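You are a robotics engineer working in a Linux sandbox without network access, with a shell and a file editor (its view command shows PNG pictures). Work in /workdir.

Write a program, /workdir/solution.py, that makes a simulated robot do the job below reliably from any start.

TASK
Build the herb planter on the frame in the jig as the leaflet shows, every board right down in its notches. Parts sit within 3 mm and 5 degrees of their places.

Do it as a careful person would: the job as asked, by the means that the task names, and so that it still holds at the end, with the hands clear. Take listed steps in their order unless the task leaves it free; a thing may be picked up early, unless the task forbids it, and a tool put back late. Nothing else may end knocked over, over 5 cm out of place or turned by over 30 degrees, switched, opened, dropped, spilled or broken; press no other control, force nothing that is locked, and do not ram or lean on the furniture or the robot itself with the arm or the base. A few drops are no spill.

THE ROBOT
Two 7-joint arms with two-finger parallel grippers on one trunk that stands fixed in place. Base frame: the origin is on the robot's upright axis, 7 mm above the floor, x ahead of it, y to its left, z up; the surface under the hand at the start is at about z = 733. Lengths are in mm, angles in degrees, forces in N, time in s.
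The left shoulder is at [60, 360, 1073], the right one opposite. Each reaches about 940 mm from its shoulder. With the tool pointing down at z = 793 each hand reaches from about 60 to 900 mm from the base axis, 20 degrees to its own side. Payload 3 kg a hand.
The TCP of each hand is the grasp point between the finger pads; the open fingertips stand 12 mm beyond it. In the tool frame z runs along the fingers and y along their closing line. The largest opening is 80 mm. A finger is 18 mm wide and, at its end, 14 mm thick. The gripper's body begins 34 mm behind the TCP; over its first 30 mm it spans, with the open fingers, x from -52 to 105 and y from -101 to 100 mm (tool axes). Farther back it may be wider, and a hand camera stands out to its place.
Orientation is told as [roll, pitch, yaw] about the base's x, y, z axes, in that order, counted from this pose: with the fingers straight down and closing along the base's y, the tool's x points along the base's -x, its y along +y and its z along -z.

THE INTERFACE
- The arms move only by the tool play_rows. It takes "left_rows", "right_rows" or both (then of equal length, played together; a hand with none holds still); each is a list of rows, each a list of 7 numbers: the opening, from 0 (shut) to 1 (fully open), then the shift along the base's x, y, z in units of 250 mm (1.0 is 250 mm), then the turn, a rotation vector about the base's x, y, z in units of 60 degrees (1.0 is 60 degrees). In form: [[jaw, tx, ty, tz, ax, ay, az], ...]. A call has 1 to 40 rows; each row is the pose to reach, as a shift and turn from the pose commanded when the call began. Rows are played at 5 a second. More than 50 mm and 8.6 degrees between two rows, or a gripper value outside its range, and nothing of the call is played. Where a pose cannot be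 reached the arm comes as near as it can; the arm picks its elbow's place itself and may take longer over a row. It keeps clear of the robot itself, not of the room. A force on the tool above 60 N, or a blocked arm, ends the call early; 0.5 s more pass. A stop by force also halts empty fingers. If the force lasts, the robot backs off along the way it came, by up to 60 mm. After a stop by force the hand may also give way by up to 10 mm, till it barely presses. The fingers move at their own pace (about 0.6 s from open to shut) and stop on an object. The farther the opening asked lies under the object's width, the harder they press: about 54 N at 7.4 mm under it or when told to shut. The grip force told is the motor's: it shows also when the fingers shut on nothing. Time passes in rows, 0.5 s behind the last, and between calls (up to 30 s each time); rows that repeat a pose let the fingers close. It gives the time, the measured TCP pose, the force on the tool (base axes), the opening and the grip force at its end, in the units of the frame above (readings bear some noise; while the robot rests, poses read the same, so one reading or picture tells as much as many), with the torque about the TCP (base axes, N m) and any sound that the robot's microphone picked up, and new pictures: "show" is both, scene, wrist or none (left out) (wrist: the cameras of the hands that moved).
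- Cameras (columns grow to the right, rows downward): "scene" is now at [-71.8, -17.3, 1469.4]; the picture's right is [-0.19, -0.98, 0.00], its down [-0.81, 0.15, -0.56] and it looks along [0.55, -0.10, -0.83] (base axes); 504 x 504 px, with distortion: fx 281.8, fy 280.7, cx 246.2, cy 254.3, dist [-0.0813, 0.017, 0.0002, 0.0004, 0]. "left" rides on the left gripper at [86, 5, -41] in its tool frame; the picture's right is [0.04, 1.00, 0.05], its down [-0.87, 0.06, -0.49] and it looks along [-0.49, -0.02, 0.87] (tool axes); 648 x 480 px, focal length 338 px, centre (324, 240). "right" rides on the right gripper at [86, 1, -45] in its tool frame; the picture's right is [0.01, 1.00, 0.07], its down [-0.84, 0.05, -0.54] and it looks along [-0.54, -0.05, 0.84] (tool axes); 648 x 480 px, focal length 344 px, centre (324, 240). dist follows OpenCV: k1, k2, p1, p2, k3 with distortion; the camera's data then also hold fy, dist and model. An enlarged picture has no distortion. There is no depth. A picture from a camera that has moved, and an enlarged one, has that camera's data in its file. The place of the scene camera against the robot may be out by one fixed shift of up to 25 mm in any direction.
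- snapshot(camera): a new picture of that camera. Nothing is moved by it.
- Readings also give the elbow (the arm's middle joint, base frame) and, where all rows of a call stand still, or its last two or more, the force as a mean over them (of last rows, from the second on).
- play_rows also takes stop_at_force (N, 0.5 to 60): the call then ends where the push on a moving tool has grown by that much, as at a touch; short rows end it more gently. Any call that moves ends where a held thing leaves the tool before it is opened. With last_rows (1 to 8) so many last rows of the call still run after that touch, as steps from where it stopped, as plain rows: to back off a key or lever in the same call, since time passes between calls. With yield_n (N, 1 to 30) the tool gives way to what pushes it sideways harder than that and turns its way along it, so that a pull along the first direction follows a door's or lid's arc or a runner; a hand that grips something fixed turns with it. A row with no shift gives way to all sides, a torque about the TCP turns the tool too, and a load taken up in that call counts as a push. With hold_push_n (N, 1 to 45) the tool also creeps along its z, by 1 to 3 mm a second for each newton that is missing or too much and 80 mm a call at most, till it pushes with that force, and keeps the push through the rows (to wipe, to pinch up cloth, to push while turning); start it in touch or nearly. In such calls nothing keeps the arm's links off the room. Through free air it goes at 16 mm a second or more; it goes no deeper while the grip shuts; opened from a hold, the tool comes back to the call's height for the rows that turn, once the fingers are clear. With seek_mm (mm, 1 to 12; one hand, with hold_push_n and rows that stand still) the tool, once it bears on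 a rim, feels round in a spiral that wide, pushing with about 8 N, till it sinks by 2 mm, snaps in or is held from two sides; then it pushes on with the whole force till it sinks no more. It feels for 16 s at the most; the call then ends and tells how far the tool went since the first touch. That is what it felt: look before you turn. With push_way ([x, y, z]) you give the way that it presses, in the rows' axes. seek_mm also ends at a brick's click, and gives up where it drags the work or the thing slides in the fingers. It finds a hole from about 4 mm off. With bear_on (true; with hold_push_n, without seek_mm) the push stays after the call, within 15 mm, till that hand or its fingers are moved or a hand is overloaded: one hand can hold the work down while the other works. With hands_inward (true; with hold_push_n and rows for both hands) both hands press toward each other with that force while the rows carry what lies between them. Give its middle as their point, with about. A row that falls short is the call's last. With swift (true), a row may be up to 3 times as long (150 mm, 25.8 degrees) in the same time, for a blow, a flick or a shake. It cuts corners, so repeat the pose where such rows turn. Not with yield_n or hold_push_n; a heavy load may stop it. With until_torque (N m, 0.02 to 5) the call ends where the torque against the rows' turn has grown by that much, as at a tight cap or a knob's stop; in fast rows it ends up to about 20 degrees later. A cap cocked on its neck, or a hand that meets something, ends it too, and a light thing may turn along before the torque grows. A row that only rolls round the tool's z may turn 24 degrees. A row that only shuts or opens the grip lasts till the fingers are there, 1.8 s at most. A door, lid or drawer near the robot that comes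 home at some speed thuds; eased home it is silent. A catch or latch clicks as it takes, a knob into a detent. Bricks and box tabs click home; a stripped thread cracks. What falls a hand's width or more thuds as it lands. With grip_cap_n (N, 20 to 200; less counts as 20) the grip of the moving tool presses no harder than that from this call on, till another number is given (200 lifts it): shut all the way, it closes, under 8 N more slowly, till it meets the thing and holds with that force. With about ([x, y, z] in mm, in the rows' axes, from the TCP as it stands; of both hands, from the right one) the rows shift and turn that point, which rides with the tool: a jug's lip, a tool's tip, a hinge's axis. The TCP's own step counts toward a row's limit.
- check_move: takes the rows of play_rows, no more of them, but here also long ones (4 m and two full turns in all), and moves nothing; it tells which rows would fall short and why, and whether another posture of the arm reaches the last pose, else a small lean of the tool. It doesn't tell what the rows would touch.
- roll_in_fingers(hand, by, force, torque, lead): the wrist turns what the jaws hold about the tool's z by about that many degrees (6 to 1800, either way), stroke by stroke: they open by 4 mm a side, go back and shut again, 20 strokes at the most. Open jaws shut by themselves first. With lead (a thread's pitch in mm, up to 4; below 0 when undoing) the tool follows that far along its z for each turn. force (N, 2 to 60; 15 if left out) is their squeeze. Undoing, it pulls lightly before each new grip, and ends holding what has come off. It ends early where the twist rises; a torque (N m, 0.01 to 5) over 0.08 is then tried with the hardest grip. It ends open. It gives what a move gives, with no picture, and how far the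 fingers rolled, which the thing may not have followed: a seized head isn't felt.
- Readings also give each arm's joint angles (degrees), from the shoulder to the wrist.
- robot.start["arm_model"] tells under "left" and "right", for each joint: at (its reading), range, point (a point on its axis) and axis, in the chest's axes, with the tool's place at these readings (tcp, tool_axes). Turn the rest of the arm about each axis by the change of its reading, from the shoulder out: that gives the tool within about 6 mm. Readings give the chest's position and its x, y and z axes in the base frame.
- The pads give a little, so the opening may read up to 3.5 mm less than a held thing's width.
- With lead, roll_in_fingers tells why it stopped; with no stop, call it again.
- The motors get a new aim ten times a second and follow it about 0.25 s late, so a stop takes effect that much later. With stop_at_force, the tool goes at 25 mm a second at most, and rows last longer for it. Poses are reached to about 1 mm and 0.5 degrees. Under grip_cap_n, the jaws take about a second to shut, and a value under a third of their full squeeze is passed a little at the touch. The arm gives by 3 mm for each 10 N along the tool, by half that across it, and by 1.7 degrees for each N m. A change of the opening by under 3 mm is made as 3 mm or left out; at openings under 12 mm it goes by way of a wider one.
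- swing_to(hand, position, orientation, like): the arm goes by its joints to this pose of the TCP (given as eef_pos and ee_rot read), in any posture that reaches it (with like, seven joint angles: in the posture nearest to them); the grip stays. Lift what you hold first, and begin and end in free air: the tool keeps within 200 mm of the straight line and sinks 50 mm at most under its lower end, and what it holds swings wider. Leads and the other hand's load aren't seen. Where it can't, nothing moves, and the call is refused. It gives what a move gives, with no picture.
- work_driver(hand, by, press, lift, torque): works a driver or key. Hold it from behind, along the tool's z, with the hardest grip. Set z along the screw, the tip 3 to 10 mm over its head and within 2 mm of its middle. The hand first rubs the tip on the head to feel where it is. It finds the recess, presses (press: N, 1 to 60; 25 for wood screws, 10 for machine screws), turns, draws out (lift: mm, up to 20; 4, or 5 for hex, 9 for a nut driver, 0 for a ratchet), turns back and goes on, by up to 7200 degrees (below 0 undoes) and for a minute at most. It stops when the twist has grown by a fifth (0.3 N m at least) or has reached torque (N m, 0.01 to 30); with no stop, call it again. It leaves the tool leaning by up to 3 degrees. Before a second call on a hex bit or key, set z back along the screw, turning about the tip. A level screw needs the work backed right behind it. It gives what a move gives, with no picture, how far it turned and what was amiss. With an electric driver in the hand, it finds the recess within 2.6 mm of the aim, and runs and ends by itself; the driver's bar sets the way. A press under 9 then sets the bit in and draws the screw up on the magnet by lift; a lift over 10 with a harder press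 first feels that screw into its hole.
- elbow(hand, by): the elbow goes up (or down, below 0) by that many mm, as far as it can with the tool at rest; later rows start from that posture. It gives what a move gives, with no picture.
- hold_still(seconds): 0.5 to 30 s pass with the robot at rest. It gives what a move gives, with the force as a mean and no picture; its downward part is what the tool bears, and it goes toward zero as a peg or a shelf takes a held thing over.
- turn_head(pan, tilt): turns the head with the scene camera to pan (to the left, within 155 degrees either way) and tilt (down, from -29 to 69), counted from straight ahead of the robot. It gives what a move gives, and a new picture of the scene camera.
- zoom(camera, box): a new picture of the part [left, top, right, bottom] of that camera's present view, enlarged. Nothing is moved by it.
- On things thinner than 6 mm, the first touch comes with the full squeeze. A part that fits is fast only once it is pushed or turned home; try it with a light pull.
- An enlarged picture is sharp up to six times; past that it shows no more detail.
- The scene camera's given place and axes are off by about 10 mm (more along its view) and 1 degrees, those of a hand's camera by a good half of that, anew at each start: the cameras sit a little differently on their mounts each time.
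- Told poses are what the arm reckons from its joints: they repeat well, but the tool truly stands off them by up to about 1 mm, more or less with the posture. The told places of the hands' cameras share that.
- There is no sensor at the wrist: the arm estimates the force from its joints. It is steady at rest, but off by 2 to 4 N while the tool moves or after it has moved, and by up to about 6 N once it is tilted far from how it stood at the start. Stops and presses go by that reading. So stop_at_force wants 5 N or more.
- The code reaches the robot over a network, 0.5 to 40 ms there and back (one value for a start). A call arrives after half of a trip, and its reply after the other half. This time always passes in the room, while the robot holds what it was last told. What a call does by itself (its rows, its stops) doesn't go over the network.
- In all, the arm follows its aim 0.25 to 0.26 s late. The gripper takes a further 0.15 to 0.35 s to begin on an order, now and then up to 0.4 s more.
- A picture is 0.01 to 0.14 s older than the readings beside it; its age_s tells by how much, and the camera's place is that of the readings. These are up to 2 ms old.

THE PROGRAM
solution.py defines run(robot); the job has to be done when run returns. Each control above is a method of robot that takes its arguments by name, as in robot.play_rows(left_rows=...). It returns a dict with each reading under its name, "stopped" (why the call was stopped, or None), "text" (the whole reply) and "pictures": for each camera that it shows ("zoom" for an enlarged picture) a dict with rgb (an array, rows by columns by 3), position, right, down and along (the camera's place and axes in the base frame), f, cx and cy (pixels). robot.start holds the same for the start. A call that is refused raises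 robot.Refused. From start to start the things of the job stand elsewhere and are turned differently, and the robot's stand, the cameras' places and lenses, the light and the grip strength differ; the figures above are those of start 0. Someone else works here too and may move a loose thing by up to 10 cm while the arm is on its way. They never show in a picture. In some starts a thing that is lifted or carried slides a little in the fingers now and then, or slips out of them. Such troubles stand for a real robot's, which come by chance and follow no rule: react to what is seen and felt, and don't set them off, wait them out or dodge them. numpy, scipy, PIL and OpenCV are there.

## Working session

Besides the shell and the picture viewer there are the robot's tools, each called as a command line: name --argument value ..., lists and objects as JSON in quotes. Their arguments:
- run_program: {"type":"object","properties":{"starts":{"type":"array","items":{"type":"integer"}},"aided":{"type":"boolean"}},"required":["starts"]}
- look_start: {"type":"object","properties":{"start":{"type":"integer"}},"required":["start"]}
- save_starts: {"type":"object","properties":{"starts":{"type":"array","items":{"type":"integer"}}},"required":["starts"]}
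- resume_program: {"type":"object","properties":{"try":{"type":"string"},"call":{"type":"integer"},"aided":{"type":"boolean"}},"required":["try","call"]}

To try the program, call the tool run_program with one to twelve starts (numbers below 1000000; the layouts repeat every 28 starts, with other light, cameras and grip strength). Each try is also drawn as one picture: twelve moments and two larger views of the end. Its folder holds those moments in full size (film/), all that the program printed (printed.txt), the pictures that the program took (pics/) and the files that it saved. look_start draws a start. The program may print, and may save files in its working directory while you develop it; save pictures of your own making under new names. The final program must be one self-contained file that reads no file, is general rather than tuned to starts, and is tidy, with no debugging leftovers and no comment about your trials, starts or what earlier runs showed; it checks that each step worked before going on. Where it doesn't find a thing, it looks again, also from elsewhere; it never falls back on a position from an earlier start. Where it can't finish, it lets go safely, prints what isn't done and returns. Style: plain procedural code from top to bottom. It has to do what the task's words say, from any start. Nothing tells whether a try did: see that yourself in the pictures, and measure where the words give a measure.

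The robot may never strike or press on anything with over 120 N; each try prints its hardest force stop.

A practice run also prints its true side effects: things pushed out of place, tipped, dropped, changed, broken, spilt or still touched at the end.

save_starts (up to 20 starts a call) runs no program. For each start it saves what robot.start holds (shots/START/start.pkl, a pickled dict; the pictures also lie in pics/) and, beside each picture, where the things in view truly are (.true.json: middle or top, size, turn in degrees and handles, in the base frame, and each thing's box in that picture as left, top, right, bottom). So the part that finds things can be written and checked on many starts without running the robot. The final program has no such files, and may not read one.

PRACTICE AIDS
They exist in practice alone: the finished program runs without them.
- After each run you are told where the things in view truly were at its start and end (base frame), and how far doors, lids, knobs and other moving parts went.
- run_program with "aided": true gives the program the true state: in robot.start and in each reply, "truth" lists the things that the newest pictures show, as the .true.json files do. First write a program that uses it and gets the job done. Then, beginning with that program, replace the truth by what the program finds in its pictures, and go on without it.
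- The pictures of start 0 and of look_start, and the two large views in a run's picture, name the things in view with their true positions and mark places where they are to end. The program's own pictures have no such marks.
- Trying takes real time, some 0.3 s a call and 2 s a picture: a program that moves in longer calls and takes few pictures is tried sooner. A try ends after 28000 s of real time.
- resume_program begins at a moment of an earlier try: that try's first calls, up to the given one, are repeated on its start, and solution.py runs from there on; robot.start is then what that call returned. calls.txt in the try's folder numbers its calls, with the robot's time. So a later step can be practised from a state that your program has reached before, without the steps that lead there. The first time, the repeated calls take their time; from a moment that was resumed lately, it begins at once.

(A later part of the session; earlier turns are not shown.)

```bash
cd /workdir && wc -l src/*.py && cat src/a_base.py src/b_arms.py src/c_shapes.py
```

```text
   84 src/a_base.py
  119 src/b_arms.py
  188 src/c_shapes.py
  123 src/d_camera.py
  145 src/e_fit.py
  140 src/f_find.py
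   96 src/g_survey.py
  178 src/h_plan.py
  214 src/i_act.py
   96 src/j_job.py
   38 src/t_survey.py
   97 src/z_dev.py
 1518 total
"""Builds the herb planter: floor slats, six courses of notched boards, dowelled strips and cap rails.

Lengths are in mm and angles in degrees; a pose is a 4 x 4 matrix in the base frame.
"""
import functools
import itertools
from types import SimpleNamespace

import cv2
import numpy as np
from scipy import ndimage
from scipy.optimize import least_squares
from scipy.spatial.transform import Rotation

HANDS = ("right", "left")
SIDE = {"right": -1, "left": 1}
OTHER = {"right": "left", "left": "right"}
DOWN = np.diag([-1.0, 1.0, -1.0, 1.0])
KIT = {"slat": 3, "long": 6, "short": 6, "strip": 2, "cap": 2}
NAMES = {"slat": "floor slat", "long": "long board", "short": "short board", "strip": "dowelled strip", "cap": "cap rail"}
PARKED_JOINTS = [-8, -53, 0, 163, 0, 70, -68]
HAND_GAP = 10.0     # between the two hands as they pass a part
AWKWARD = 6.5       # the cost above which a grasp is not relied on

# What is known of the robot and the bench; run() fills it in.
world = SimpleNamespace()


class Setback(Exception):
    """A step did not work; it takes a new look at the bench."""


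class GiveUp(Exception):
    """The job cannot be finished."""


# ---------------------------------------------------------------- poses

def shift(x=0.0, y=0.0, z=0.0):
    pose = np.eye(4)
    pose[:3, 3] = x, y, z
    return pose


def turn(x=0.0, y=0.0, z=0.0):
    """A turn by the rotation vector (x, y, z)."""
    pose = np.eye(4)
    pose[:3, :3] = cv2.Rodrigues(np.radians([float(x), y, z]))[0]
    return pose


def nudge(six):
    return shift(*six[:3]) @ turn(*six[3:6])


def inverse(pose):
    return np.linalg.inv(pose)


def apply(pose, points):
    return np.asarray(points) @ pose[:3, :3].T + pose[:3, 3]


def heading(pose):
    return np.degrees(np.arctan2(pose[1, 0], pose[0, 0]))


def wrap(angle, period=360.0):
    return (angle + period / 2) % period - period / 2


def difference(goal, start):
    """The shift and the rotation vector, in base axes, that lead from start to goal."""
    spin = Rotation.from_matrix(goal[:3, :3] @ start[:3, :3].T).as_rotvec(degrees=True)
    return goal[:3, 3] - start[:3, 3], spin


def apart(goal, start):
    return tuple(np.linalg.norm(v) for v in difference(goal, start))


def at_height(pose, z):
    return shift(z=z - pose[2, 3]) @ pose


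# ---------------------------------------------------------------- arms

def shoulder(hand):
    return np.add(world.robot.start["chest position"], world.robot.start["arm_model"][hand]["point"][0])


def tool_pose(hand):
    pose = shift(*world.reply[hand + "_eef_pos"])
    pose[:3, :3] = Rotation.from_euler("xyz", world.reply[hand + "_ee_rot"], degrees=True).as_matrix()
    return pose @ DOWN


def opening(hand):
    return world.reply[hand + "_gripper_width"]


def posture(hand, pose):
    """With the elbow up: the wrist's distance from the shoulder, its bend, and its twist from mid-range."""
    flange = pose[:3, 3] - 207 * pose[:3, 2] - shoulder(hand)
    forearm = flange @ pose[:3, :3]
    for _ in range(3):
        x, y, z = flange - 88 * pose[:3, :2] @ forearm[:2] / np.hypot(*forearm[:2])
        level, span = np.hypot(x, y), np.linalg.norm((x, y, z))
        slope = np.arctan2(z, level) - np.arccos(min((span ** 2 + 393 ** 2 - 327 ** 2) / (2 * span * 393), 1)) - 0.21
        forearm = (x / level * np.cos(slope), y / level * np.cos(slope), np.sin(slope)) @ pose[:3, :3]
    return span, np.degrees(np.arccos(forearm[2])), wrap(45 * SIDE[hand] - np.degrees(np.arctan2(forearm[1], -forearm[0])))


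def in_reach(hand, pose, slack=0.0):
    span, bend, twist = posture(hand, pose)
    return 230 - slack < span < 714 + slack / 2 and bend > 20 - slack and abs(twist) < 156 + slack


def at_ease(hand, pose):
    span, bend, twist = posture(hand, pose)
    return 300 < span < 660 and bend > 25 and abs(twist) < 60


def strain(hand, pose):
    """Near 0 for a comfortable pose, about 1 at the end of the arm's or the wrist's range."""
    span, bend, twist = posture(hand, pose)
    return (span / 708) ** 12 + (24 / bend) ** 4 + (twist / 148) ** 4


def coordinates(hand, pose):
    """A tool pose as its place, its lean from the vertical, and its yaw as the wrist counts it."""
    x, y, z = pose[:3, 2]
    lean = np.array([y, -x, 0]) * np.degrees(np.arctan2(np.hypot(x, y), -z)) / max(np.hypot(x, y), 1e-9)
    yaw = heading(turn(*-lean) @ pose @ DOWN)
    out = pose[:3, 3] - 207 * pose[:3, 2] - shoulder(hand)
    about = np.degrees(np.arctan2(out[1], out[0])) - 45 * SIDE[hand] + posture(hand, pose)[2]
    return np.array([*pose[:3, 3], *apply(turn(z=-yaw), lean)[:2], about + wrap(yaw - about)])


def waypoints(hand, start, goals, step=45.0, angle=8.0):
    """Poses along straight lines through the goals, turning the way that the wrist can follow."""
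    poses = []
    for goal in goals:
        if goal is not goals[-1] and max(apart(goal, start)) < 1:
            continue
        first = coordinates(hand, start)
        change = coordinates(hand, goal) - first
        count = int(max(np.linalg.norm(change[:3]) / step, np.linalg.norm(change[3:]) / angle)) + 1
        while True:
            steps = first + np.outer(np.arange(1, count + 1) / count, change)
            leg = [shift(*v[:3]) @ turn(z=v[5]) @ turn(*v[3:5]) @ DOWN for v in steps]
            cosines = [(np.sum(a[:3, :3] * b[:3, :3]) - 1) / 2 for a, b in zip([start] + leg, leg)]
            if min(cosines) >= np.cos(np.radians(angle * 1.03)):
                break
            count += 1
        poses += leg
        start = goal
    return poses


def can_follow(hand, *goals):
    """Whether the elbow is up, and can stay so while the tool goes through the goals."""
    return (abs(world.reply[hand + "_joint angles"][2]) < 60
            and all(in_reach(hand, pose, 8.0) for pose in waypoints(hand, world.aim[hand], goals)))


def rows_for(hand, poses):
    steps = [difference(pose, world.aim[hand]) for pose in poses]
    return [[float(v) for v in (world.jaw[hand] / 80, *way / 250, *spin / 60)] for way, spin in steps]


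def play(hand, poses, **options):
    """Plays the poses as rows; tells whether the tool came to the last one unstopped."""
    size = 40 if options else 16
    for first in range(0, len(poses), size):
        batch = poses[first:first + size]
        world.reply = world.robot.play_rows(**{hand + "_rows": rows_for(hand, batch)}, **options)
        way, spin = difference(tool_pose(hand), batch[-1])
        if world.reply["stopped"] or np.linalg.norm(way) > 10 or np.linalg.norm(spin) > 4:
            if not world.reply['stopped']: note('SHORT',way,spin,world.reply[hand+'_joint angles'],np.array(posture(hand,batch[-1])),world.reply['text'].split('time:')[0]) #DBG
            world.aim[hand] = tool_pose(hand)
            return False
        share = 0.3 if np.linalg.norm(way) < 1.3 and np.linalg.norm(spin) < 0.8 else 1.0
        if options or batch[0] is batch[-1]:
            share = 0.0     # the tool may be pressing on something, which holds it off its aim
        world.aim[hand] = turn(*share * spin) @ batch[-1]
        world.aim[hand][:3, 3] = batch[-1][:3, 3] + share * way
        if abs(world.reply[hand + '_joint angles'][2]) > 45: note('WOUND',hand,world.reply[hand + '_joint angles'],batch[-1][:3,3],np.array(posture(hand,batch[-1]))) #DBG
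        if len(poses) > 7 and not options and abs(world.reply[hand + "_joint angles"][2]) > 15:
            world.reply = world.robot.elbow(hand=hand, by=150)      # long moves let the elbow wander aside
    return True


def move(hand, *goals, step=45.0, settle=1, **options):
    poses = waypoints(hand, world.aim[hand], goals, step)
    return play(hand, poses + poses[-1:] * settle, **options)


def set_jaw(hand, width):
    """Opens or shuts the fingers, easing off any downward press."""
    world.jaw[hand] = float(np.clip(width, 0, 80))
    play(hand, [at_height(world.aim[hand], max(world.aim[hand][2, 3], tool_pose(hand)[2, 3] - 0.5))] * 2)


# ---------------------------------------------------------------- boxes

def boxes_from(*spans):
    """Boxes (x0, x1, y0, y1, z0, z1) as an n x 5 x 3 array of three axes, middle and half sizes."""
    spans = np.array(spans, float).reshape(-1, 3, 2)
    boxes = np.zeros((len(spans), 5, 3))
    boxes[:, :3] = np.eye(3)
    boxes[:, 3] = spans.mean(axis=2)
    boxes[:, 4] = np.abs(spans[..., 1] - spans[..., 0]) / 2
    return boxes


def placed(boxes, pose):
    moved = boxes.copy()
    moved[:, :4] = boxes[:, :4] @ pose[:3, :3].T
    moved[:, 3] += pose[:3, 3]
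    return moved


def corners(boxes, margin=0.0):
    signs = np.array(list(itertools.product((-1, 1), repeat=3)))
    return boxes[:, None, 3] + (signs * (boxes[:, None, 4] + margin)) @ boxes[:, :3]


@functools.cache
def finger_boxes(width):
    steps = ((9, 0, 14, -7, 12), (10, 0, 18, -13, -7), (10, 0, 22, -20, -13), (11, 0, 27, -35, -20))
    return boxes_from(*[(-x, x, side * (width / 2 + inner), side * (width / 2 + outer), z0, z1)
                        for side in (-1, 1) for x, inner, outer, z0, z1 in steps])


@functools.cache
def hand_boxes(width):
    """Fingers, body, plug box, camera and wrist, in the tool frame."""
    body = boxes_from((-20, 20, -101, 101, -60, -35), (-32, 32, -103, 103, -105, -60), (-53, -30, -20, 20, -97, -48),
                      (72, 107, -20, 20, -68, -31), (30, 75, -8, 8, -95, -55), (-50, 50, -88, 88, -150, -105),
                      (-60, 60, -60, 60, -290, -150))
    return np.concatenate([finger_boxes(width), body])


def gaps(boxes, others, limit=30.0):
    """For each box its distance to the nearest of the others, up to limit; below zero where they overlap."""
    result = np.full(len(boxes), float(limit))
    spans = [np.einsum("nk,nkj->nj", b[:, 4], np.abs(b[:, :3])) for b in (boxes, others)]
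    offsets = np.abs(boxes[:, None, 3] - others[None, :, 3])
    mine, theirs = np.nonzero(np.all(offsets < spans[0][:, None] + spans[1][None] + limit, axis=2))
    if len(mine):
        a, b = boxes[mine], others[theirs]
        axes = np.concatenate([a[:, :3], b[:, :3], np.cross(a[:, :3, None], b[:, None, :3]).reshape(-1, 9, 3)], axis=1)
        length = np.linalg.norm(axes, axis=2)
        room = np.abs(axes @ (a[:, 3] - b[:, 3])[..., None])
        for box in (a, b):
            room -= np.abs(axes @ box[:, :3].transpose(0, 2, 1)) @ box[:, 4, :, None]
        room = np.where(length > 0.05, room[..., 0] / np.maximum(length, 0.05), -np.inf)
        np.minimum.at(result, mine, room.max(axis=1))
    return result


def hidden(eye, points, boxes):
    """Which of the points the boxes hide from the eye."""
    middle = points.mean(axis=0)
    way = (middle - eye) / np.linalg.norm(middle - eye)
    aside = np.linalg.norm(np.cross(boxes[:, 3] - eye, way), axis=1) - np.linalg.norm(boxes[:, 4], axis=1)
    boxes = boxes[aside < np.linalg.norm(points - middle, axis=1).max()].astype(np.float32)
    origin = boxes[:, :3] @ (np.float32(eye) - boxes[:, 3])[..., None]
    rate = 1 / (boxes[:, :3] @ np.float32(points - eye).T + np.float32(1e-9))
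    centre, half = -origin * rate, (boxes[:, 4, :, None] - np.float32(0.1)) * np.abs(rate)
    enter, leave = (centre - half).max(axis=1), (centre + half).min(axis=1)
    return np.any((enter < leave) & (enter < 1) & (leave > 0), axis=0)


# ---------------------------------------------------------------- shapes of the kit

THICK, NOTCH, CHAMFER, COURSE = 14.0, 15.2, 1.5, 20.0
END_X, WALL_Y = 95.0, 55.0      # the planter's end and side walls, from its middle


def prism_edges(profile, y0, y1):
    near, far = (np.array([(x, y, z) for x, z in profile], float) for y in (y0, y1))
    return [*zip(near, np.roll(near, 1, axis=0)), *zip(far, np.roll(far, 1, axis=0)), *zip(near, far)]


def block(x0, x1, y0, y1, z0, z1):
    return [(x0, x1, y0, y1, z0, z1)], prism_edges([(x0, z0), (x1, z0), (x1, z1), (x0, z1)], y0, y1)


def hole(x, z, radius=4.45):
    points = [(x + radius * np.cos(angle), radius * np.sin(angle), z) for angle in np.radians(range(0, 361, 30))]
    return [], list(zip(points, points[1:]))


def rim(length, notch_at, edge, floor):
    cut = np.sign(floor - edge) * CHAMFER
    notch = [(-NOTCH / 2 - CHAMFER, edge), (-NOTCH / 2, edge + cut), (-NOTCH / 2, floor)] if cut else []
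    notch += [(-x, z) for x, z in notch[::-1]]
    return [(-length / 2, edge), *((at + x, z) for at in (-notch_at, notch_at) for x, z in notch), (length / 2, edge)]


def notched(length, notch_at, low, low_floor, top_floor, top):
    """A board along x, from its underside, the floors of its lower and upper notches, and its top."""
    inner, outer, faces = notch_at - NOTCH / 2, notch_at + NOTCH / 2, (-THICK / 2, THICK / 2)
    spans = [(-length / 2, length / 2, *faces, low_floor, top_floor), (-inner, inner, *faces, low, top),
             (outer, length / 2, *faces, low, top), (-length / 2, -outer, *faces, low, top)]
    profile = rim(length, notch_at, top, top_floor) + rim(length, notch_at, low, low_floor)[::-1]
    return spans, prism_edges(profile, *faces)


def make_shape(pieces, size, scale):
    """Boxes, edges and measuring points along the edges, from pieces given as (spans, edges)."""
    edges = np.array([edge for _, lines in pieces for edge in lines]) * scale
    lengths = np.linalg.norm(edges[:, 1] - edges[:, 0], axis=1)
    counts = np.where(lengths < 2, 0, np.ceil(lengths / (3.5 + lengths / 40))).astype(int)
    owner = np.repeat(np.arange(len(edges)), counts)
    along = np.concatenate([(np.arange(count) + 1) / (count + 1) for count in counts])[:, None]
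    return SimpleNamespace(boxes=boxes_from(*[np.multiply(span, scale) for spans, _ in pieces for span in spans]),
                           edges=edges, owner=owner, points=edges[owner, 0] * (1 - along) + edges[owner, 1] * along,
                           half=np.array(size) * scale / 2)


def set_scale(scale):
    """Makes the shapes at this size. Parts have their origin in their middle, jig and frame on the bench."""
    strip = [notched(240, END_X, -9.5, 0, 9.5, 9.5)]
    cap = [block(-120, 120, -15, 15, -7.9, 7.9)]
    jig = [block(-134.8, 134.8, -105, 105, 0, 8.5)]
    frame = []
    spans, edges = notched(160, WALL_Y, 8.7, 8.7, 18.6, 28.2)
    for a in (-1, 1):
        strip.append(([(a * 51, a * 59, -4, 4, 9.5, 24.7)], []))
        cap += [hole(a * 55, -7.9), hole(a * 55, 7.9)]
        jig += [block(a * 103, a * 120, -30, 30, 8.5, 20.1), ([(a * 121, a * 132, -5, 5, 8.5, 13)], [])]
        frame += [([(y0 + a * END_X, y1 + a * END_X, x0, x1, z0, z1) for x0, x1, y0, y1, z0, z1 in spans],
                   np.array(edges)[..., [1, 0, 2]] + [a * END_X, 0, 0]), block(-88, 88, a * 25.1, a * 40.9, 8.7, 20.5)]
        for b in (-1, 1):
            jig.append(block(a * 80.2, a * 109.8, b * 81, b * 98, 8.5, 20.1))
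            frame += [block(a * x0, a * x1, b * 25.1, b * 40.9, 20.5, 26.5) for x0, x1 in ((21.2, 38.8), (81.2, 88))]
    kinds = {"slat": ([block(-46, 46, -19.9, 19.9, -7.8, 7.8)], (92, 40, 16)),
             "long": ([notched(240, END_X, -19.6, -9.9, 9.9, 19.6)], (240, THICK, 39.4)),
             "short": ([notched(160, WALL_Y, -19.6, -9.9, 9.9, 19.6)], (160, THICK, 39.4)),
             "strip": (strip, (240, THICK, 19.4)), "cap": (cap, (240, 30, 16)),
             "jig": (jig, (270, 210, 0)), "frame": (frame, (204, 160, 0))}
    world.scale = scale
    world.shapes.update({kind: make_shape(pieces, size, scale) for kind, (pieces, size) in kinds.items()})


def thing(kind, pose):
    return SimpleNamespace(kind=kind, pose=pose, score=0.0, evidence=0.0)


def half(item):
    return world.shapes[item.kind].half


def solid(*items):
    return np.concatenate([np.zeros((0, 5, 3)), *(placed(world.shapes[i.kind].boxes, i.pose) for i in items)])


def joined(items, origin):
    """One shape made of the items, in the frame of origin."""
    items = [thing(item.kind, inverse(origin) @ item.pose) for item in items]
    shape = make_shape([([], apply(item.pose, world.shapes[item.kind].edges)) for item in items], (0, 0, 0), 1.0)
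    shape.boxes = solid(*items)
    return shape


def up_axis(item):
    return int(np.argmax(np.abs(item.pose[2, :3])))


def level_pose(item):
    """The item's pose, rolled about its length until z points up."""
    return max((item.pose @ turn(x=roll) for roll in (0, 90, 180, 270)), key=lambda pose: pose[2, 2])


def symmetries(kind):
    turns = [np.eye(4), turn(z=180)]
    return turns if kind == "strip" else turns + [turn(x=180), turn(y=180)]


def right_way_up(item):
    return up_axis(item) == 2 and (item.kind != "strip" or item.pose[2, 2] > 0)


def on_bench(kind, x, y, yaw, roll=0.0):
    item = thing(kind, shift(x, y) @ turn(z=yaw) @ turn(x=roll))
    item.pose[2, 3] = world.bench + half(item)[up_axis(item)]
    return item
```

```bash
cd /workdir && cat src/d_camera.py src/e_fit.py
```

```text
# ---------------------------------------------------------------- hand cameras

def told_camera(picture):
    told = np.eye(4)
    told[:3] = np.column_stack([picture[key] for key in ("right", "down", "along", "position")])
    return told


def make_view(hand, picture):
    """A hand camera's picture with all that is needed to measure in it."""
    told, rgb = told_camera(picture), np.asarray(picture["rgb"], np.uint8)
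    return SimpleNamespace(hand=hand, rgb=rgb, smooth=cv2.GaussianBlur(np.float32(rgb), (0, 0), 0.8), told=told,
                           focal=picture["f"], centre=np.array([picture["cx"], picture["cy"]]) - 0.5,
                           tool=told @ inverse(world.bracket[hand]), jaw=opening(hand))


def snap(hand):
    return make_view(hand, world.robot.snapshot(camera=hand)["pictures"][hand])


def camera(view):
    return view.told @ world.mount[view.hand]


def project(view, points):
    """Pixels and depths of base-frame points."""
    local = apply(inverse(camera(view)), points)
    return local[..., :2] / np.maximum(local[..., 2:], 1.0) * view.focal + view.centre, local[..., 2]


def rays(view, pixels):
    """Unit rays through the pixels, in the camera's axes."""
    local = np.column_stack([(pixels - view.centre) / view.focal, np.ones(len(pixels))])
    return local / np.linalg.norm(local, axis=1, keepdims=True)


def sample(image, pixels, outside=0.0):
    pixels = np.clip(pixels, -9999, 9999).astype(np.float32)
    flat = pixels.ndim == 2
    values = cv2.remap(image, pixels[None] if flat else pixels, None, cv2.INTER_LINEAR, borderValue=(outside,) * 4)
    return values[0] if flat else values


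def silhouette(view, boxes, margin=0.0):
    mask = np.zeros(view.rgb.shape[:2], np.uint8)
    pixels, depth = project(view, corners(boxes, margin))
    for outline in pixels[depth.min(axis=1) > 5]:
        cv2.fillConvexPoly(mask, cv2.convexHull(np.clip(outline, -9999, 9999).round().astype(np.int32)), 1)
    return mask > 0


def finger_mask(view):
    return silhouette(view, placed(finger_boxes(view.jaw), view.tool), world.mount_doubt)


def redness(view):
    return np.log((view.smooth[..., 0] + 4) / (view.smooth[..., 1] + 4))


def woodness(view):
    """Redness against the grey of the fingers: above zero on wood, below on the green bench."""
    return redness(view) - world.grey[view.hand]


def balance_colours(views):
    for hand in {view.hand for view in views}:
        greys = []
        for view in (v for v in views if v.hand == hand):
            mask = silhouette(view, placed(finger_boxes(view.jaw), view.tool))
            blue = view.rgb[..., 2][mask]
            greys.append(np.median(redness(view)[mask][blue >= np.percentile(blue, 75)]))
        world.grey[hand] = np.median(greys)


def match_views(views):
    """Matches of features between the views, as view numbers and rays, each n x 2."""
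    finder = cv2.SIFT_create(1500, contrastThreshold=0.008)
    found = []
    for view in views:
        grey = cv2.cvtColor(view.rgb, cv2.COLOR_RGB2GRAY)
        keys, codes = finder.detectAndCompute(grey, np.uint8(~finger_mask(view)))
        found.append((rays(view, np.array([key.pt for key in keys]).reshape(-1, 2) - 0.25), codes))
    numbers, pairs = [], []
    for a, b in itertools.combinations(range(len(views)), 2):
        if apart(views[a].told, views[b].told)[0] < 380 and min(len(found[a][0]), len(found[b][0])) > 2:
            for best, second in cv2.BFMatcher().knnMatch(found[a][1], found[b][1], k=2):
                if best.distance < 0.75 * second.distance:
                    numbers.append((a, b))
                    pairs.append((found[a][0][best.queryIdx], found[b][0][best.trainIdx]))
    return np.array(numbers), np.array(pairs)


def triangulate(views, numbers, pairs):
    """Where matched rays meet, and by how many pixels they miss each other."""
    cameras = np.array([camera(view) for view in views])[numbers]
    ways = np.einsum("nkij,nkj->nki", cameras[:, :, :3, :3], pairs)
    base = cameras[:, 1, :3, 3] - cameras[:, 0, :3, 3]
    normal = np.cross(ways[:, 0], ways[:, 1])
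    reach = np.sum(np.cross(base, ways[:, 1]) * normal, axis=1) / np.sum(normal ** 2, axis=1)
    lever = np.linalg.norm(np.cross(base[:, None], ways), axis=(1, 2))
    miss = np.sum(base * normal, axis=1) / lever * views[0].focal
    return cameras[:, 0, :3, 3] + reach[:, None] * ways[:, 0], miss


def calibrate(views):
    """Finds how the cameras really sit on the hands, and the height at which most features lie: the bench."""
    numbers, pairs = match_views(views)

    def misses(values, use):
        world.mount = {hand: nudge(six) for hand, six in zip(HANDS, values.reshape(2, 6))}
        return np.append(triangulate(views, numbers[use], pairs[use])[1], values * np.tile([0.1] * 3 + [1] * 3, 2))

    values = np.zeros(12)
    for limit in (30, 10, 4, 2):
        use = np.abs(triangulate(views, numbers, pairs)[1]) < limit
        values = least_squares(misses, values, loss="cauchy", f_scale=limit / 4, args=(use,)).x
        misses(values, use)
    world.mount_doubt = 2.0
    points, miss = triangulate(views, numbers, pairs)
    counts, heights = np.histogram(points[np.abs(miss) < 1.0, 2], np.arange(600, 900, 0.5))
    world.bench = heights[np.argmax(ndimage.gaussian_filter1d(np.float64(counts), 2))] + 0.25


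# ---------------------------------------------------------------- fitting shapes to edges in the pictures

def visible_edges(view, item, blockers):
    """The item's measuring points that show clearly in the view: places, pixels and edge normals."""
    shape = world.shapes[item.kind]
    points = apply(item.pose, shape.points)
    pixels, depth = project(view, points)
    use = np.flatnonzero((depth > 15) & np.all((pixels > 6) & (pixels < np.array(view.rgb.shape[1::-1]) - 7), axis=1))
    if len(use) and item.kind != "fingertips":
        fingers = placed(finger_boxes(view.jaw), view.tool)
        fingers[:, 4] += 1.5
        use = use[~hidden(camera(view)[:3, 3], points[use], np.concatenate([solid(item), blockers, fingers]))]
    points, pixels, owner = points[use], pixels[use], shape.owner[use]
    ways = (shape.edges[owner, 1] - shape.edges[owner, 0]) @ item.pose[:3, :3].T
    ways = project(view, points + ways / np.linalg.norm(ways, axis=1, keepdims=True))[0] - pixels
    sizes = np.linalg.norm(ways, axis=1, keepdims=True) + 1e-9
    normals = ways[:, ::-1] * [1, -1] / sizes

    # Edges that run close beside each other blur into one.
    shown = np.unique(owner)
    ends = project(view, apply(item.pose, shape.edges[shown]))[0]
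    lines, offsets = ends[:, 1] - ends[:, 0], pixels[:, None] - ends[None, :, 0]
    along = np.clip(np.sum(offsets * lines, axis=2) / (np.sum(lines ** 2, axis=1) + 1e-9), 0, 1)
    near = np.linalg.norm(offsets - along[..., None] * lines, axis=2) < 3.0
    parallel = np.abs(normals @ lines.T) < 0.35 * np.linalg.norm(lines, axis=1)
    clear = ~np.any(near & parallel & (owner[:, None] != shown), axis=1) & (sizes[:, 0] * depth[use] > 0.25 * view.focal)
    return points[clear], pixels[clear], normals[clear]


def edge_strength(view, pixels, normals, reach):
    """How strongly the colour changes along each normal, at every half pixel within reach."""
    grid = pixels[:, None] + np.arange(-reach - 0.5, reach + 0.6, 0.5)[:, None] * normals[:, None]
    beside = normals[:, None, ::-1] * [1, -1]
    profile = sum(cv2.remap(view.smooth, np.float32(grid + side * beside), None, cv2.INTER_LINEAR,
                            borderMode=cv2.BORDER_REPLICATE) for side in (-1.5, 0, 1.5)) / 3
    return np.linalg.norm(profile[:, 2:] - profile[:, :-2], axis=2) / (2.0 + 0.03 * profile[:, 1:-1].mean(axis=2))


def find_edges(view, pixels, normals, reach):
    """How many pixels along each normal the picture has an edge, and how sure (0 to 1) that edge is."""
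    steps = np.arange(-reach, reach + 0.1, 0.5)
    strength = edge_strength(view, pixels, normals, reach + 0.5)
    before, peak, after = strength[:, :-2], strength[:, 1:-1], strength[:, 2:]
    strength = peak * ((peak >= before) & (peak > after))
    best = np.arange(len(pixels)), np.argmax(np.tanh(strength / 3) * np.exp(-(steps / reach) ** 2), axis=1)
    fine = 0.25 * (before[best] - after[best]) / np.minimum(before[best] + after[best] - 2 * peak[best], -1e-6)
    return steps[best[1]] + np.clip(fine, -0.25, 0.25), np.clip(strength[best] - 0.5, 0, 1)


def pulls(view, points, pixels, normals):
    """How many pixels each point moves along its normal, per mm along the base's axes."""
    depth = project(view, points)[1][:, None]
    pull = np.column_stack([normals * view.focal, -np.sum(normals * (pixels - view.centre), axis=1)]) / depth
    return pull @ camera(view)[:3, :3].T


def edge_terms(view, item, blockers, reach):
    """Points, their pulls, their distances to the picture's edges, and weights; or None."""
    points, pixels, normals = visible_edges(view, item, blockers)
    if len(points) < 4:
        return None
    misses, sure = find_edges(view, pixels, normals, reach)
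    return points, pulls(view, points, pixels, normals), misses, sure / (1 + (misses / (0.3 * reach)) ** 2)


def pose_rates(pose, points, pull):
    """Pixel motion per mm and per degree of a nudge in the pose's own axes."""
    return np.hstack([pull @ pose[:3, :3], np.radians(np.cross(points - pose[:3, 3], pull)) @ pose[:3, :3]])


def search(item, views, blockers, span):
    """Moves the item, within the span along and about its own axes, to where most of its edges show."""
    trials = np.array(list(itertools.product(*(np.linspace(-s, s, 15) if s else [0] for s in span))), np.float32)
    votes = -1e-3 * np.linalg.norm(trials, axis=1)
    for view in views:
        points, pixels, normals = visible_edges(view, item, blockers)
        if len(points) >= 4:
            offsets = 2 * np.float32(pose_rates(item.pose, points, pulls(view, points, pixels, normals))) @ trials.T
            reach = int(offsets.max() / 2) + 1
            strength = np.tanh(edge_strength(view, pixels, normals, reach) / 3)
            strength = ndimage.maximum_filter1d(strength, int(np.median(offsets.max(axis=1)) / 14) | 1)
            votes += np.take_along_axis(strength, (offsets + 2 * reach + 0.5).astype(int), axis=1).sum(axis=0)
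    item.pose = item.pose @ nudge(trials[np.argmax(votes)])
    return item


def fit(item, views, blockers, doubt, reaches=(4, 3, 3)):
    """Moves the item onto its edges in the views; doubt is how far its pose may be off, in its own axes."""
    prior = item.pose
    stiffness = np.diag(1 / np.square(doubt))
    for reach in reaches:
        normal, drive = stiffness.copy(), stiffness @ np.concatenate(difference(inverse(item.pose) @ prior, np.eye(4)))
        matched, total = 0.0, 10.0
        for terms in filter(None, (edge_terms(view, item, blockers, reach) for view in views)):
            points, pull, misses, weights = terms
            rates = pose_rates(item.pose, points, pull)
            normal += (rates.T * weights) @ rates
            drive += (rates.T * weights) @ misses
            matched, total = matched + weights.sum(), total + len(weights)
        item.pose = item.pose @ nudge(np.linalg.solve(normal, drive))
        item.score, item.evidence = matched / total, matched - 0.45 * total
    return item


def adjust(views, items):
    """Fits the cameras' mounts, the kit's size, the bench's height and the things on it, all together."""
    marks = [[(9, 42, 9.55), (9, 52, 9.55)], [(8, 49.85, -4), (8, 49.85, 8)]]     # a tip's edge and its pad's border
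    world.shapes["fingertips"] = make_shape([([], np.multiply(marks, (1, side, 1))) for side in (-1, 1)], (0, 0, 0), 1.0)
    first_item, first_view = 14, 14 + 3 * len(items)
    doubt = np.array([5.0] * first_view + [0.3, 0.3, 0.3, 0.05, 0.05, 0.05] * len(views))
    total = np.zeros(len(doubt))
    for reach in (5, 3, 3, 2):
        normal, drive = np.diag(1 / doubt ** 2), -total / doubt ** 2

        def add(columns, rates, misses, weights):
            normal[np.ix_(columns, columns)] += (rates.T * weights) @ rates
            drive[columns] += (rates.T * weights) @ misses

        others = [solid(*(other for other in items if other is not item)) for item in items]
        for v, view in enumerate(views):
            mount = 6 * HANDS.index(view.hand) + np.arange(6)
            if terms := edge_terms(view, thing("fingertips", view.tool), solid(), reach + 1):
                add(mount, -pose_rates(camera(view), *terms[:2]), *terms[2:])
            for i, item in enumerate(items):
                if terms := edge_terms(view, item, others[i], reach):
                    points, pull = terms[:2]
                    foot = shift(*item.pose[:2, 3], world.bench)
                    moved = -pose_rates(camera(view), points, pull)
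                    rates = np.column_stack([moved, np.sum(pull * (points - foot[:3, 3]), axis=1), pull[:, 2],
                                             pose_rates(foot, points, pull)[:, [0, 1, 5]], moved])
                    add(np.r_[mount, 12, 13, first_item + 3 * i + np.arange(3), first_view + 6 * v + np.arange(6)],
                        rates, *terms[2:])
        step = np.linalg.solve(normal, drive)
        total += step
        for hand, six in zip(HANDS, step[:12].reshape(2, 6)):
            world.mount[hand] = world.mount[hand] @ nudge(six)
        set_scale(world.scale * (1 + step[12]))
        world.bench += step[13]
        for item, (x, y, yaw) in zip(items, step[first_item:first_view].reshape(-1, 3)):
            place = *(item.pose[:2, 3] + (x, y)), world.bench + half(item)[up_axis(item)]
            item.pose = turn(z=yaw) @ item.pose
            item.pose[:3, 3] = place
        for view, six in zip(views, step[first_view:].reshape(-1, 6)):
            view.told, view.tool = view.told @ nudge(six), view.told @ nudge(six) @ inverse(view.told) @ view.tool
```

```bash
cd /workdir && cat src/f_find.py src/g_survey.py
```

```text
# ---------------------------------------------------------------- finding things on the bench

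CELL = 2.0
GRID = np.stack(np.meshgrid(np.arange(150, 1250, CELL), np.arange(-1100, 1100, CELL)), axis=-1)
LEAFLET_LEAN = 29.0
POSTURES = [(kind, roll) for kind in ("slat", "long", "short", "strip", "cap") for roll in (0, 90)] + [("strip", -90)]


def cells(points):
    return (np.asarray(points)[..., :2] - GRID[0, 0]) / CELL


def around(item, x0, x1, y0, y1):
    """The map's cells within these bounds in the item's own axes."""
    local = (GRID - item.pose[:2, 3]) @ item.pose[:2, :2]
    return np.all((local > (x0, y0)) & (local < (x1, y1)), axis=2)


def carve(views, measure, height):
    """A map of the least that any view shows of a measure at this height: tall things leave only their footprint."""
    points = np.dstack([GRID, np.full(GRID.shape[:2], world.bench + height)])
    least = np.full(GRID.shape[:2], np.nan, np.float32)
    for view in views:
        image = np.where(finger_mask(view), np.nan, measure(view)).astype(np.float32)
        least = np.fmin(least, sample(image, project(view, points)[0], np.nan))
    return least


def wood_map(views):
    """1 on wood, -1 on the bare bench, 0 where it is neither or unseen."""
    return np.clip(np.nan_to_num(carve(views, woodness, 11.5) / 0.09), -1, 1)


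def erase(wood, item):
    outline = cv2.convexHull(cells(corners(solid(item), 2.0)).reshape(-1, 2).round().astype(np.int32))
    cv2.fillConvexPoly(wood, outline, -1.0)


def blobs(mask, width):
    """The places of the mask's patches that are at least this wide, largest first."""
    disc = cv2.getStructuringElement(cv2.MORPH_ELLIPSE, (int(width / CELL) | 1,) * 2)
    labels, _ = ndimage.label(cv2.morphologyEx(np.uint8(mask), cv2.MORPH_OPEN, disc))
    patches = [GRID[box][labels[box] == n + 1] for n, box in enumerate(ndimage.find_objects(labels))]
    return sorted(patches, key=len, reverse=True)


def best_rectangles(wood, blob, sizes):
    """For each size the (score, x, y, yaw) on the blob with most wood inside and least around; 2 is perfect."""
    middle = cells((blob.min(axis=0) + blob.max(axis=0)) / 2)
    radius = int(np.linalg.norm(cells(blob) - middle, axis=1).max() + 25)
    own = np.zeros_like(wood)
    own[tuple(cells(blob).round().astype(int).T[::-1])] = 1
    best = [(-9.0, 0, 0, 0)] * len(sizes)
    for yaw in np.arange(0, 180, 2.0):
        to_map = (shift(*middle) @ turn(z=yaw) @ shift(-radius, -radius))[:2, [0, 1, 3]]
        patch, inside = (cv2.warpAffine(image, to_map, (2 * radius,) * 2, flags=cv2.WARP_INVERSE_MAP | cv2.INTER_LINEAR)
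                         for image in (wood, own))
        for n, size in enumerate(sizes):
            inner = (np.array(size) / CELL).astype(int) | 1
            core, whole = (cv2.boxFilter(patch, -1, tuple(map(int, k)), normalize=False) for k in (inner, inner + 6))
            score = core / inner.prod() - (whole - core) / ((inner + 6).prod() - inner.prod()) - 9 * (inside < 0.5)
            _, top, _, spot = cv2.minMaxLoc(score)
            best[n] = max(best[n], (top, *(to_map @ (*spot, 1) * CELL + GRID[0, 0]), yaw))
    return best


def best_views(views, pose, count):
    """The views nearest to a pose among those that have it in the picture."""
    def badness(view):
        outside = np.abs(project(view, pose[:3, 3])[0] - view.centre) > view.centre
        return apart(view.told, pose)[0] + 300 * outside.any()
    return sorted(views, key=badness)[:count]


def fit_on_bench(item, views, blockers, span=8.0):
    free = np.array([1, 1, 0, 0, 0, 0.5] if up_axis(item) == 2 else [1, 0, 1, 0, 0.5, 0])
    return fit(search(item, views, blockers, free * span), views, blockers, free * 5 + 0.02)


def ranked(guesses, views, blockers):
    """The guesses fitted to the views, the likeliest first."""
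    views = best_views(views, guesses[0].pose, 6)
    return sorted((fit_on_bench(guess, views, blockers) for guess in guesses), key=lambda guess: -guess.evidence)


def find_parts(views, wood, known):
    """The loose parts that explain the wood in the map, apart from the known things."""
    wood, choices, tried = wood.copy(), [], set()
    for item in known:
        erase(wood, item)
    sizes = [2 * world.shapes[kind].half[[0, 2 if roll else 1]] for kind, roll in POSTURES]
    while fresh := [b for b in blobs(wood > 0.6, 6) if 150 < len(b) < 15000 and b.tobytes() not in tried]:
        for blob in fresh:
            tried.add(blob.tobytes())
            matches = zip(POSTURES, best_rectangles(wood, blob, sizes))
            guesses = [on_bench(kind, *place, roll) for (kind, roll), (score, *place) in matches if score > 0.75]
            if guesses and (guesses := ranked(guesses, views, solid(*known, *(c[0] for c in choices))))[0].score > 0.35:
                choices.append(guesses[:4])
                erase(wood, guesses[0])
    for guesses in choices:
        guesses[:] = ranked(guesses, views, solid(*known, *(c[0] for c in choices if c is not guesses)))
    return [guesses[0] for guesses in choices if guesses[0].score > 0.5]


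def find_jig(views, wood):
    """The jig and the frame in it; the long parts' length gives the kit's size beforehand."""
    outlines = [sorted(cv2.minAreaRect(np.float32(blob))[1]) for blob in blobs(wood > 0.6, 6)]
    lengths = [length - CELL for width, length in outlines if width < 50 and 200 < length < 280]
    if not lengths:
        return []
    set_scale(np.median(lengths) / 240)
    frames = []
    for blob in blobs(cv2.blur(wood, (9, 9)) > 0.3, 120):
        score, x, y, yaw = best_rectangles(wood, blob, [2 * world.shapes["jig"].half[:2]])[0]
        for offset in itertools.product((-14, 0, 14), repeat=2) if score > 0.8 else ():
            frame = thing("frame", shift(x, y, world.bench) @ turn(z=yaw - 180) @ shift(*offset))
            frames.append(fit_on_bench(frame, best_views(views, shift(x, y, world.bench), 4), solid()))
    frame = max(frames, key=lambda guess: guess.score, default=None)
    return [thing("jig", frame.pose), frame] if frame and frame.score > 0.35 else []


def find_leaflet(views, jig):
    """The white card that leans back behind the jig, found by its foot on the bench."""
    def darkness(view):
        blue, wood = view.smooth[..., 2], woodness(view)
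        return np.median(blue[wood < np.percentile(wood, 25)]) / (blue + 1)

    white = (carve(views, darkness, 2) < 0.7) & (np.abs(carve(views, woodness, 2) - 0.03) < 0.08)
    for card in blobs(white & around(jig, -480, 480, 120, 440), 10)[:1]:
        front = np.array([(card[card[:, 1] == y, 0].min(), y) for y in np.unique(card[:, 1])])
        lines = [np.polyfit(*front[[a, b]].T[::-1], 1) for a, b in itertools.combinations(range(0, len(front), 7), 2)]
        foot = max((front[np.abs(np.polyval(line, front[:, 1]) - front[:, 0]) < 4] for line in lines), key=len, default=[])
        if len(foot) * CELL > 150:
            line = np.polyfit(foot[:, 1], foot[:, 0], 1)
            y, side = (foot[0, 1] + foot[-1, 1]) / 2, np.linalg.norm(foot[-1] - foot[0]) / 2 + 4
            world.shapes["leaflet"] = make_shape([block(-side, side, 0, 60, 0, 400)], (0, 0, 0), 1.0)
            yaw = -90 - np.degrees(np.arctan(line[0]))
            return [thing("leaflet", shift(np.polyval(line, y), y, world.bench + 2) @ turn(z=yaw) @ turn(x=-LEAFLET_LEAN))]
    return []


# ---------------------------------------------------------------- surveying the bench

def park(hand):
    """Takes the hand up and back to its own side, out of the other one's way, and sorts out the arm's posture."""
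    place, yaw = [450.0 if world.held[hand] else 330.0, 400.0 * SIDE[hand], 1070.0], -60.0 * SIDE[hand]
    home, above = shift(*place) @ turn(z=yaw) @ DOWN, at_height(world.aim[hand], max(world.aim[hand][2, 3], 1020))
    if apart(home, world.aim[hand])[0] > 10:
        move(hand, *[above, home] if can_follow(hand, above, home) else [above])
        if np.abs(np.subtract(world.reply[hand + "_joint angles"], PARKED_JOINTS)).max() > 50:
            note('SWING',world.reply[hand + "_joint angles"]) #DBG
            world.reply = world.robot.swing_to(hand=hand, position=place, orientation=[0, 0, yaw], like=PARKED_JOINTS)
            world.aim[hand] = tool_pose(hand)


def look_from(hand, x, y, turned):
    """A view with the camera high over (x, y), or as near to that as the arm reaches."""
    goal = shift(x, y, 1110) @ turned @ DOWN @ shift(*-world.bracket[hand][:3, 3])
    while posture(hand, goal)[0] > 690:
        goal = shift(*0.015 * (shoulder(hand) - goal[:3, 3])[:2]) @ goal
    move(hand, goal)
    return snap(hand)


def sweep(stations):
    """Views of the bench at these y: out along its near half, back along its far half."""
    views = []
    for hand in HANDS:
        park(hand)
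    for hand, side in SIDE.items():
        ys = sorted((y for y in stations if y * side > 0), key=abs)
        near = [(470, y, turn(x=side * (10 if n % 2 else -10)) @ turn(y=25)) for n, y in enumerate(ys)]
        across = [(610, y, turn(z=-90 * side) @ turn(y=10)) for y in ys]
        far = [(760, y, turn(z=-side * min(180, 218 - abs(y) / 11)) @ turn(y=36)) for y in reversed(ys)]
        world.jaw[hand] = 80.0
        views += [look_from(hand, *place) for place in near + across[-1:] + far + across[:-1][:1]]
        park(hand)
    return views


def stations_near(y):
    return [station for station in range(-770, 771, 140) if abs(station - y) < 520]


def list_loose_parts(views):
    """Notes the loose parts in the views, no more of a kind than are still needed, and the bare bench."""
    wood = np.where(around(world.jig, -660, 660, -395, 420), wood_map(views), 0)
    parts = sorted(find_parts(views, wood, world.fixed + world.built), key=lambda part: -part.score)
    world.loose = []
    for kind, count in KIT.items():
        world.loose += of_kind(kind, parts)[:count - len(of_kind(kind, world.built))]
    for part in world.loose:
        erase(wood, part)
    world.bare = cv2.distanceTransform(cv2.medianBlur(np.uint8(wood < -0.3), 9), cv2.DIST_L2, 5) * CELL
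    world.just_surveyed = True
    note('loose',[len(of_kind(k,world.loose)) for k in KIT],np.sort([p.score for p in world.loose])[:3]) #DBG


def first_survey():
    """Calibrates the cameras and finds the bench, the jig, the leaflet and the parts."""
    middle = range(-350, 351, 140)
    views = sweep(middle)
    for further in ([], [-490, -280, -140, 140, 280]):
        views += sweep(further)
        calibrate(views)
        balance_colours(views)
        if found := find_jig(views, wood_map(views)):
            break
    else:
        raise GiveUp("the jig was not found")
    world.jig, world.frame = found
    views += sweep(set(stations_near(world.jig.pose[1, 3])) - set(middle))
    world.fixed = found + find_leaflet(views, world.jig)
    list_loose_parts(views)
    adjust(views, found + world.loose)


def survey_again():
    list_loose_parts(sweep(stations_near(world.jig.pose[1, 3])))


def surprising(view, part):
    """Whether the view shows, around the part, wood where none is known or bare bench where a part should be."""
    rows, columns = np.mgrid[3:view.rgb.shape[0]:6, 3:view.rgb.shape[1]:6]
    eye = camera(view)[:3, 3]
    ways = rays(view, np.column_stack([columns.ravel(), rows.ravel()])) @ camera(view)[:3, :3].T
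    points = eye + ways * (world.bench - eye[2]) / np.minimum(ways[:, 2:], -0.05)
    grown, shrunk = solid(*world.fixed, *world.built, *world.loose), solid(*world.loose)
    grown[:, 4] += 2.5
    shrunk[:, 4] -= 1.5
    wood = woodness(view)[rows, columns].ravel()
    wrong = (wood > 0.12) & ~hidden(eye, points, grown) | (wood < -0.03) & hidden(eye, points, shrunk)
    wrong &= apply(inverse(world.jig.pose), points)[:, 1] > -380
    wrong &= np.all(np.abs(apply(inverse(level_pose(part)), points)[:, :2]) < (half(part)[0] + 40, 110), axis=1)
    return ndimage.binary_opening(wrong.reshape(rows.shape) & ~finger_mask(view)[rows, columns], np.ones((4, 4))).sum() > 40
```

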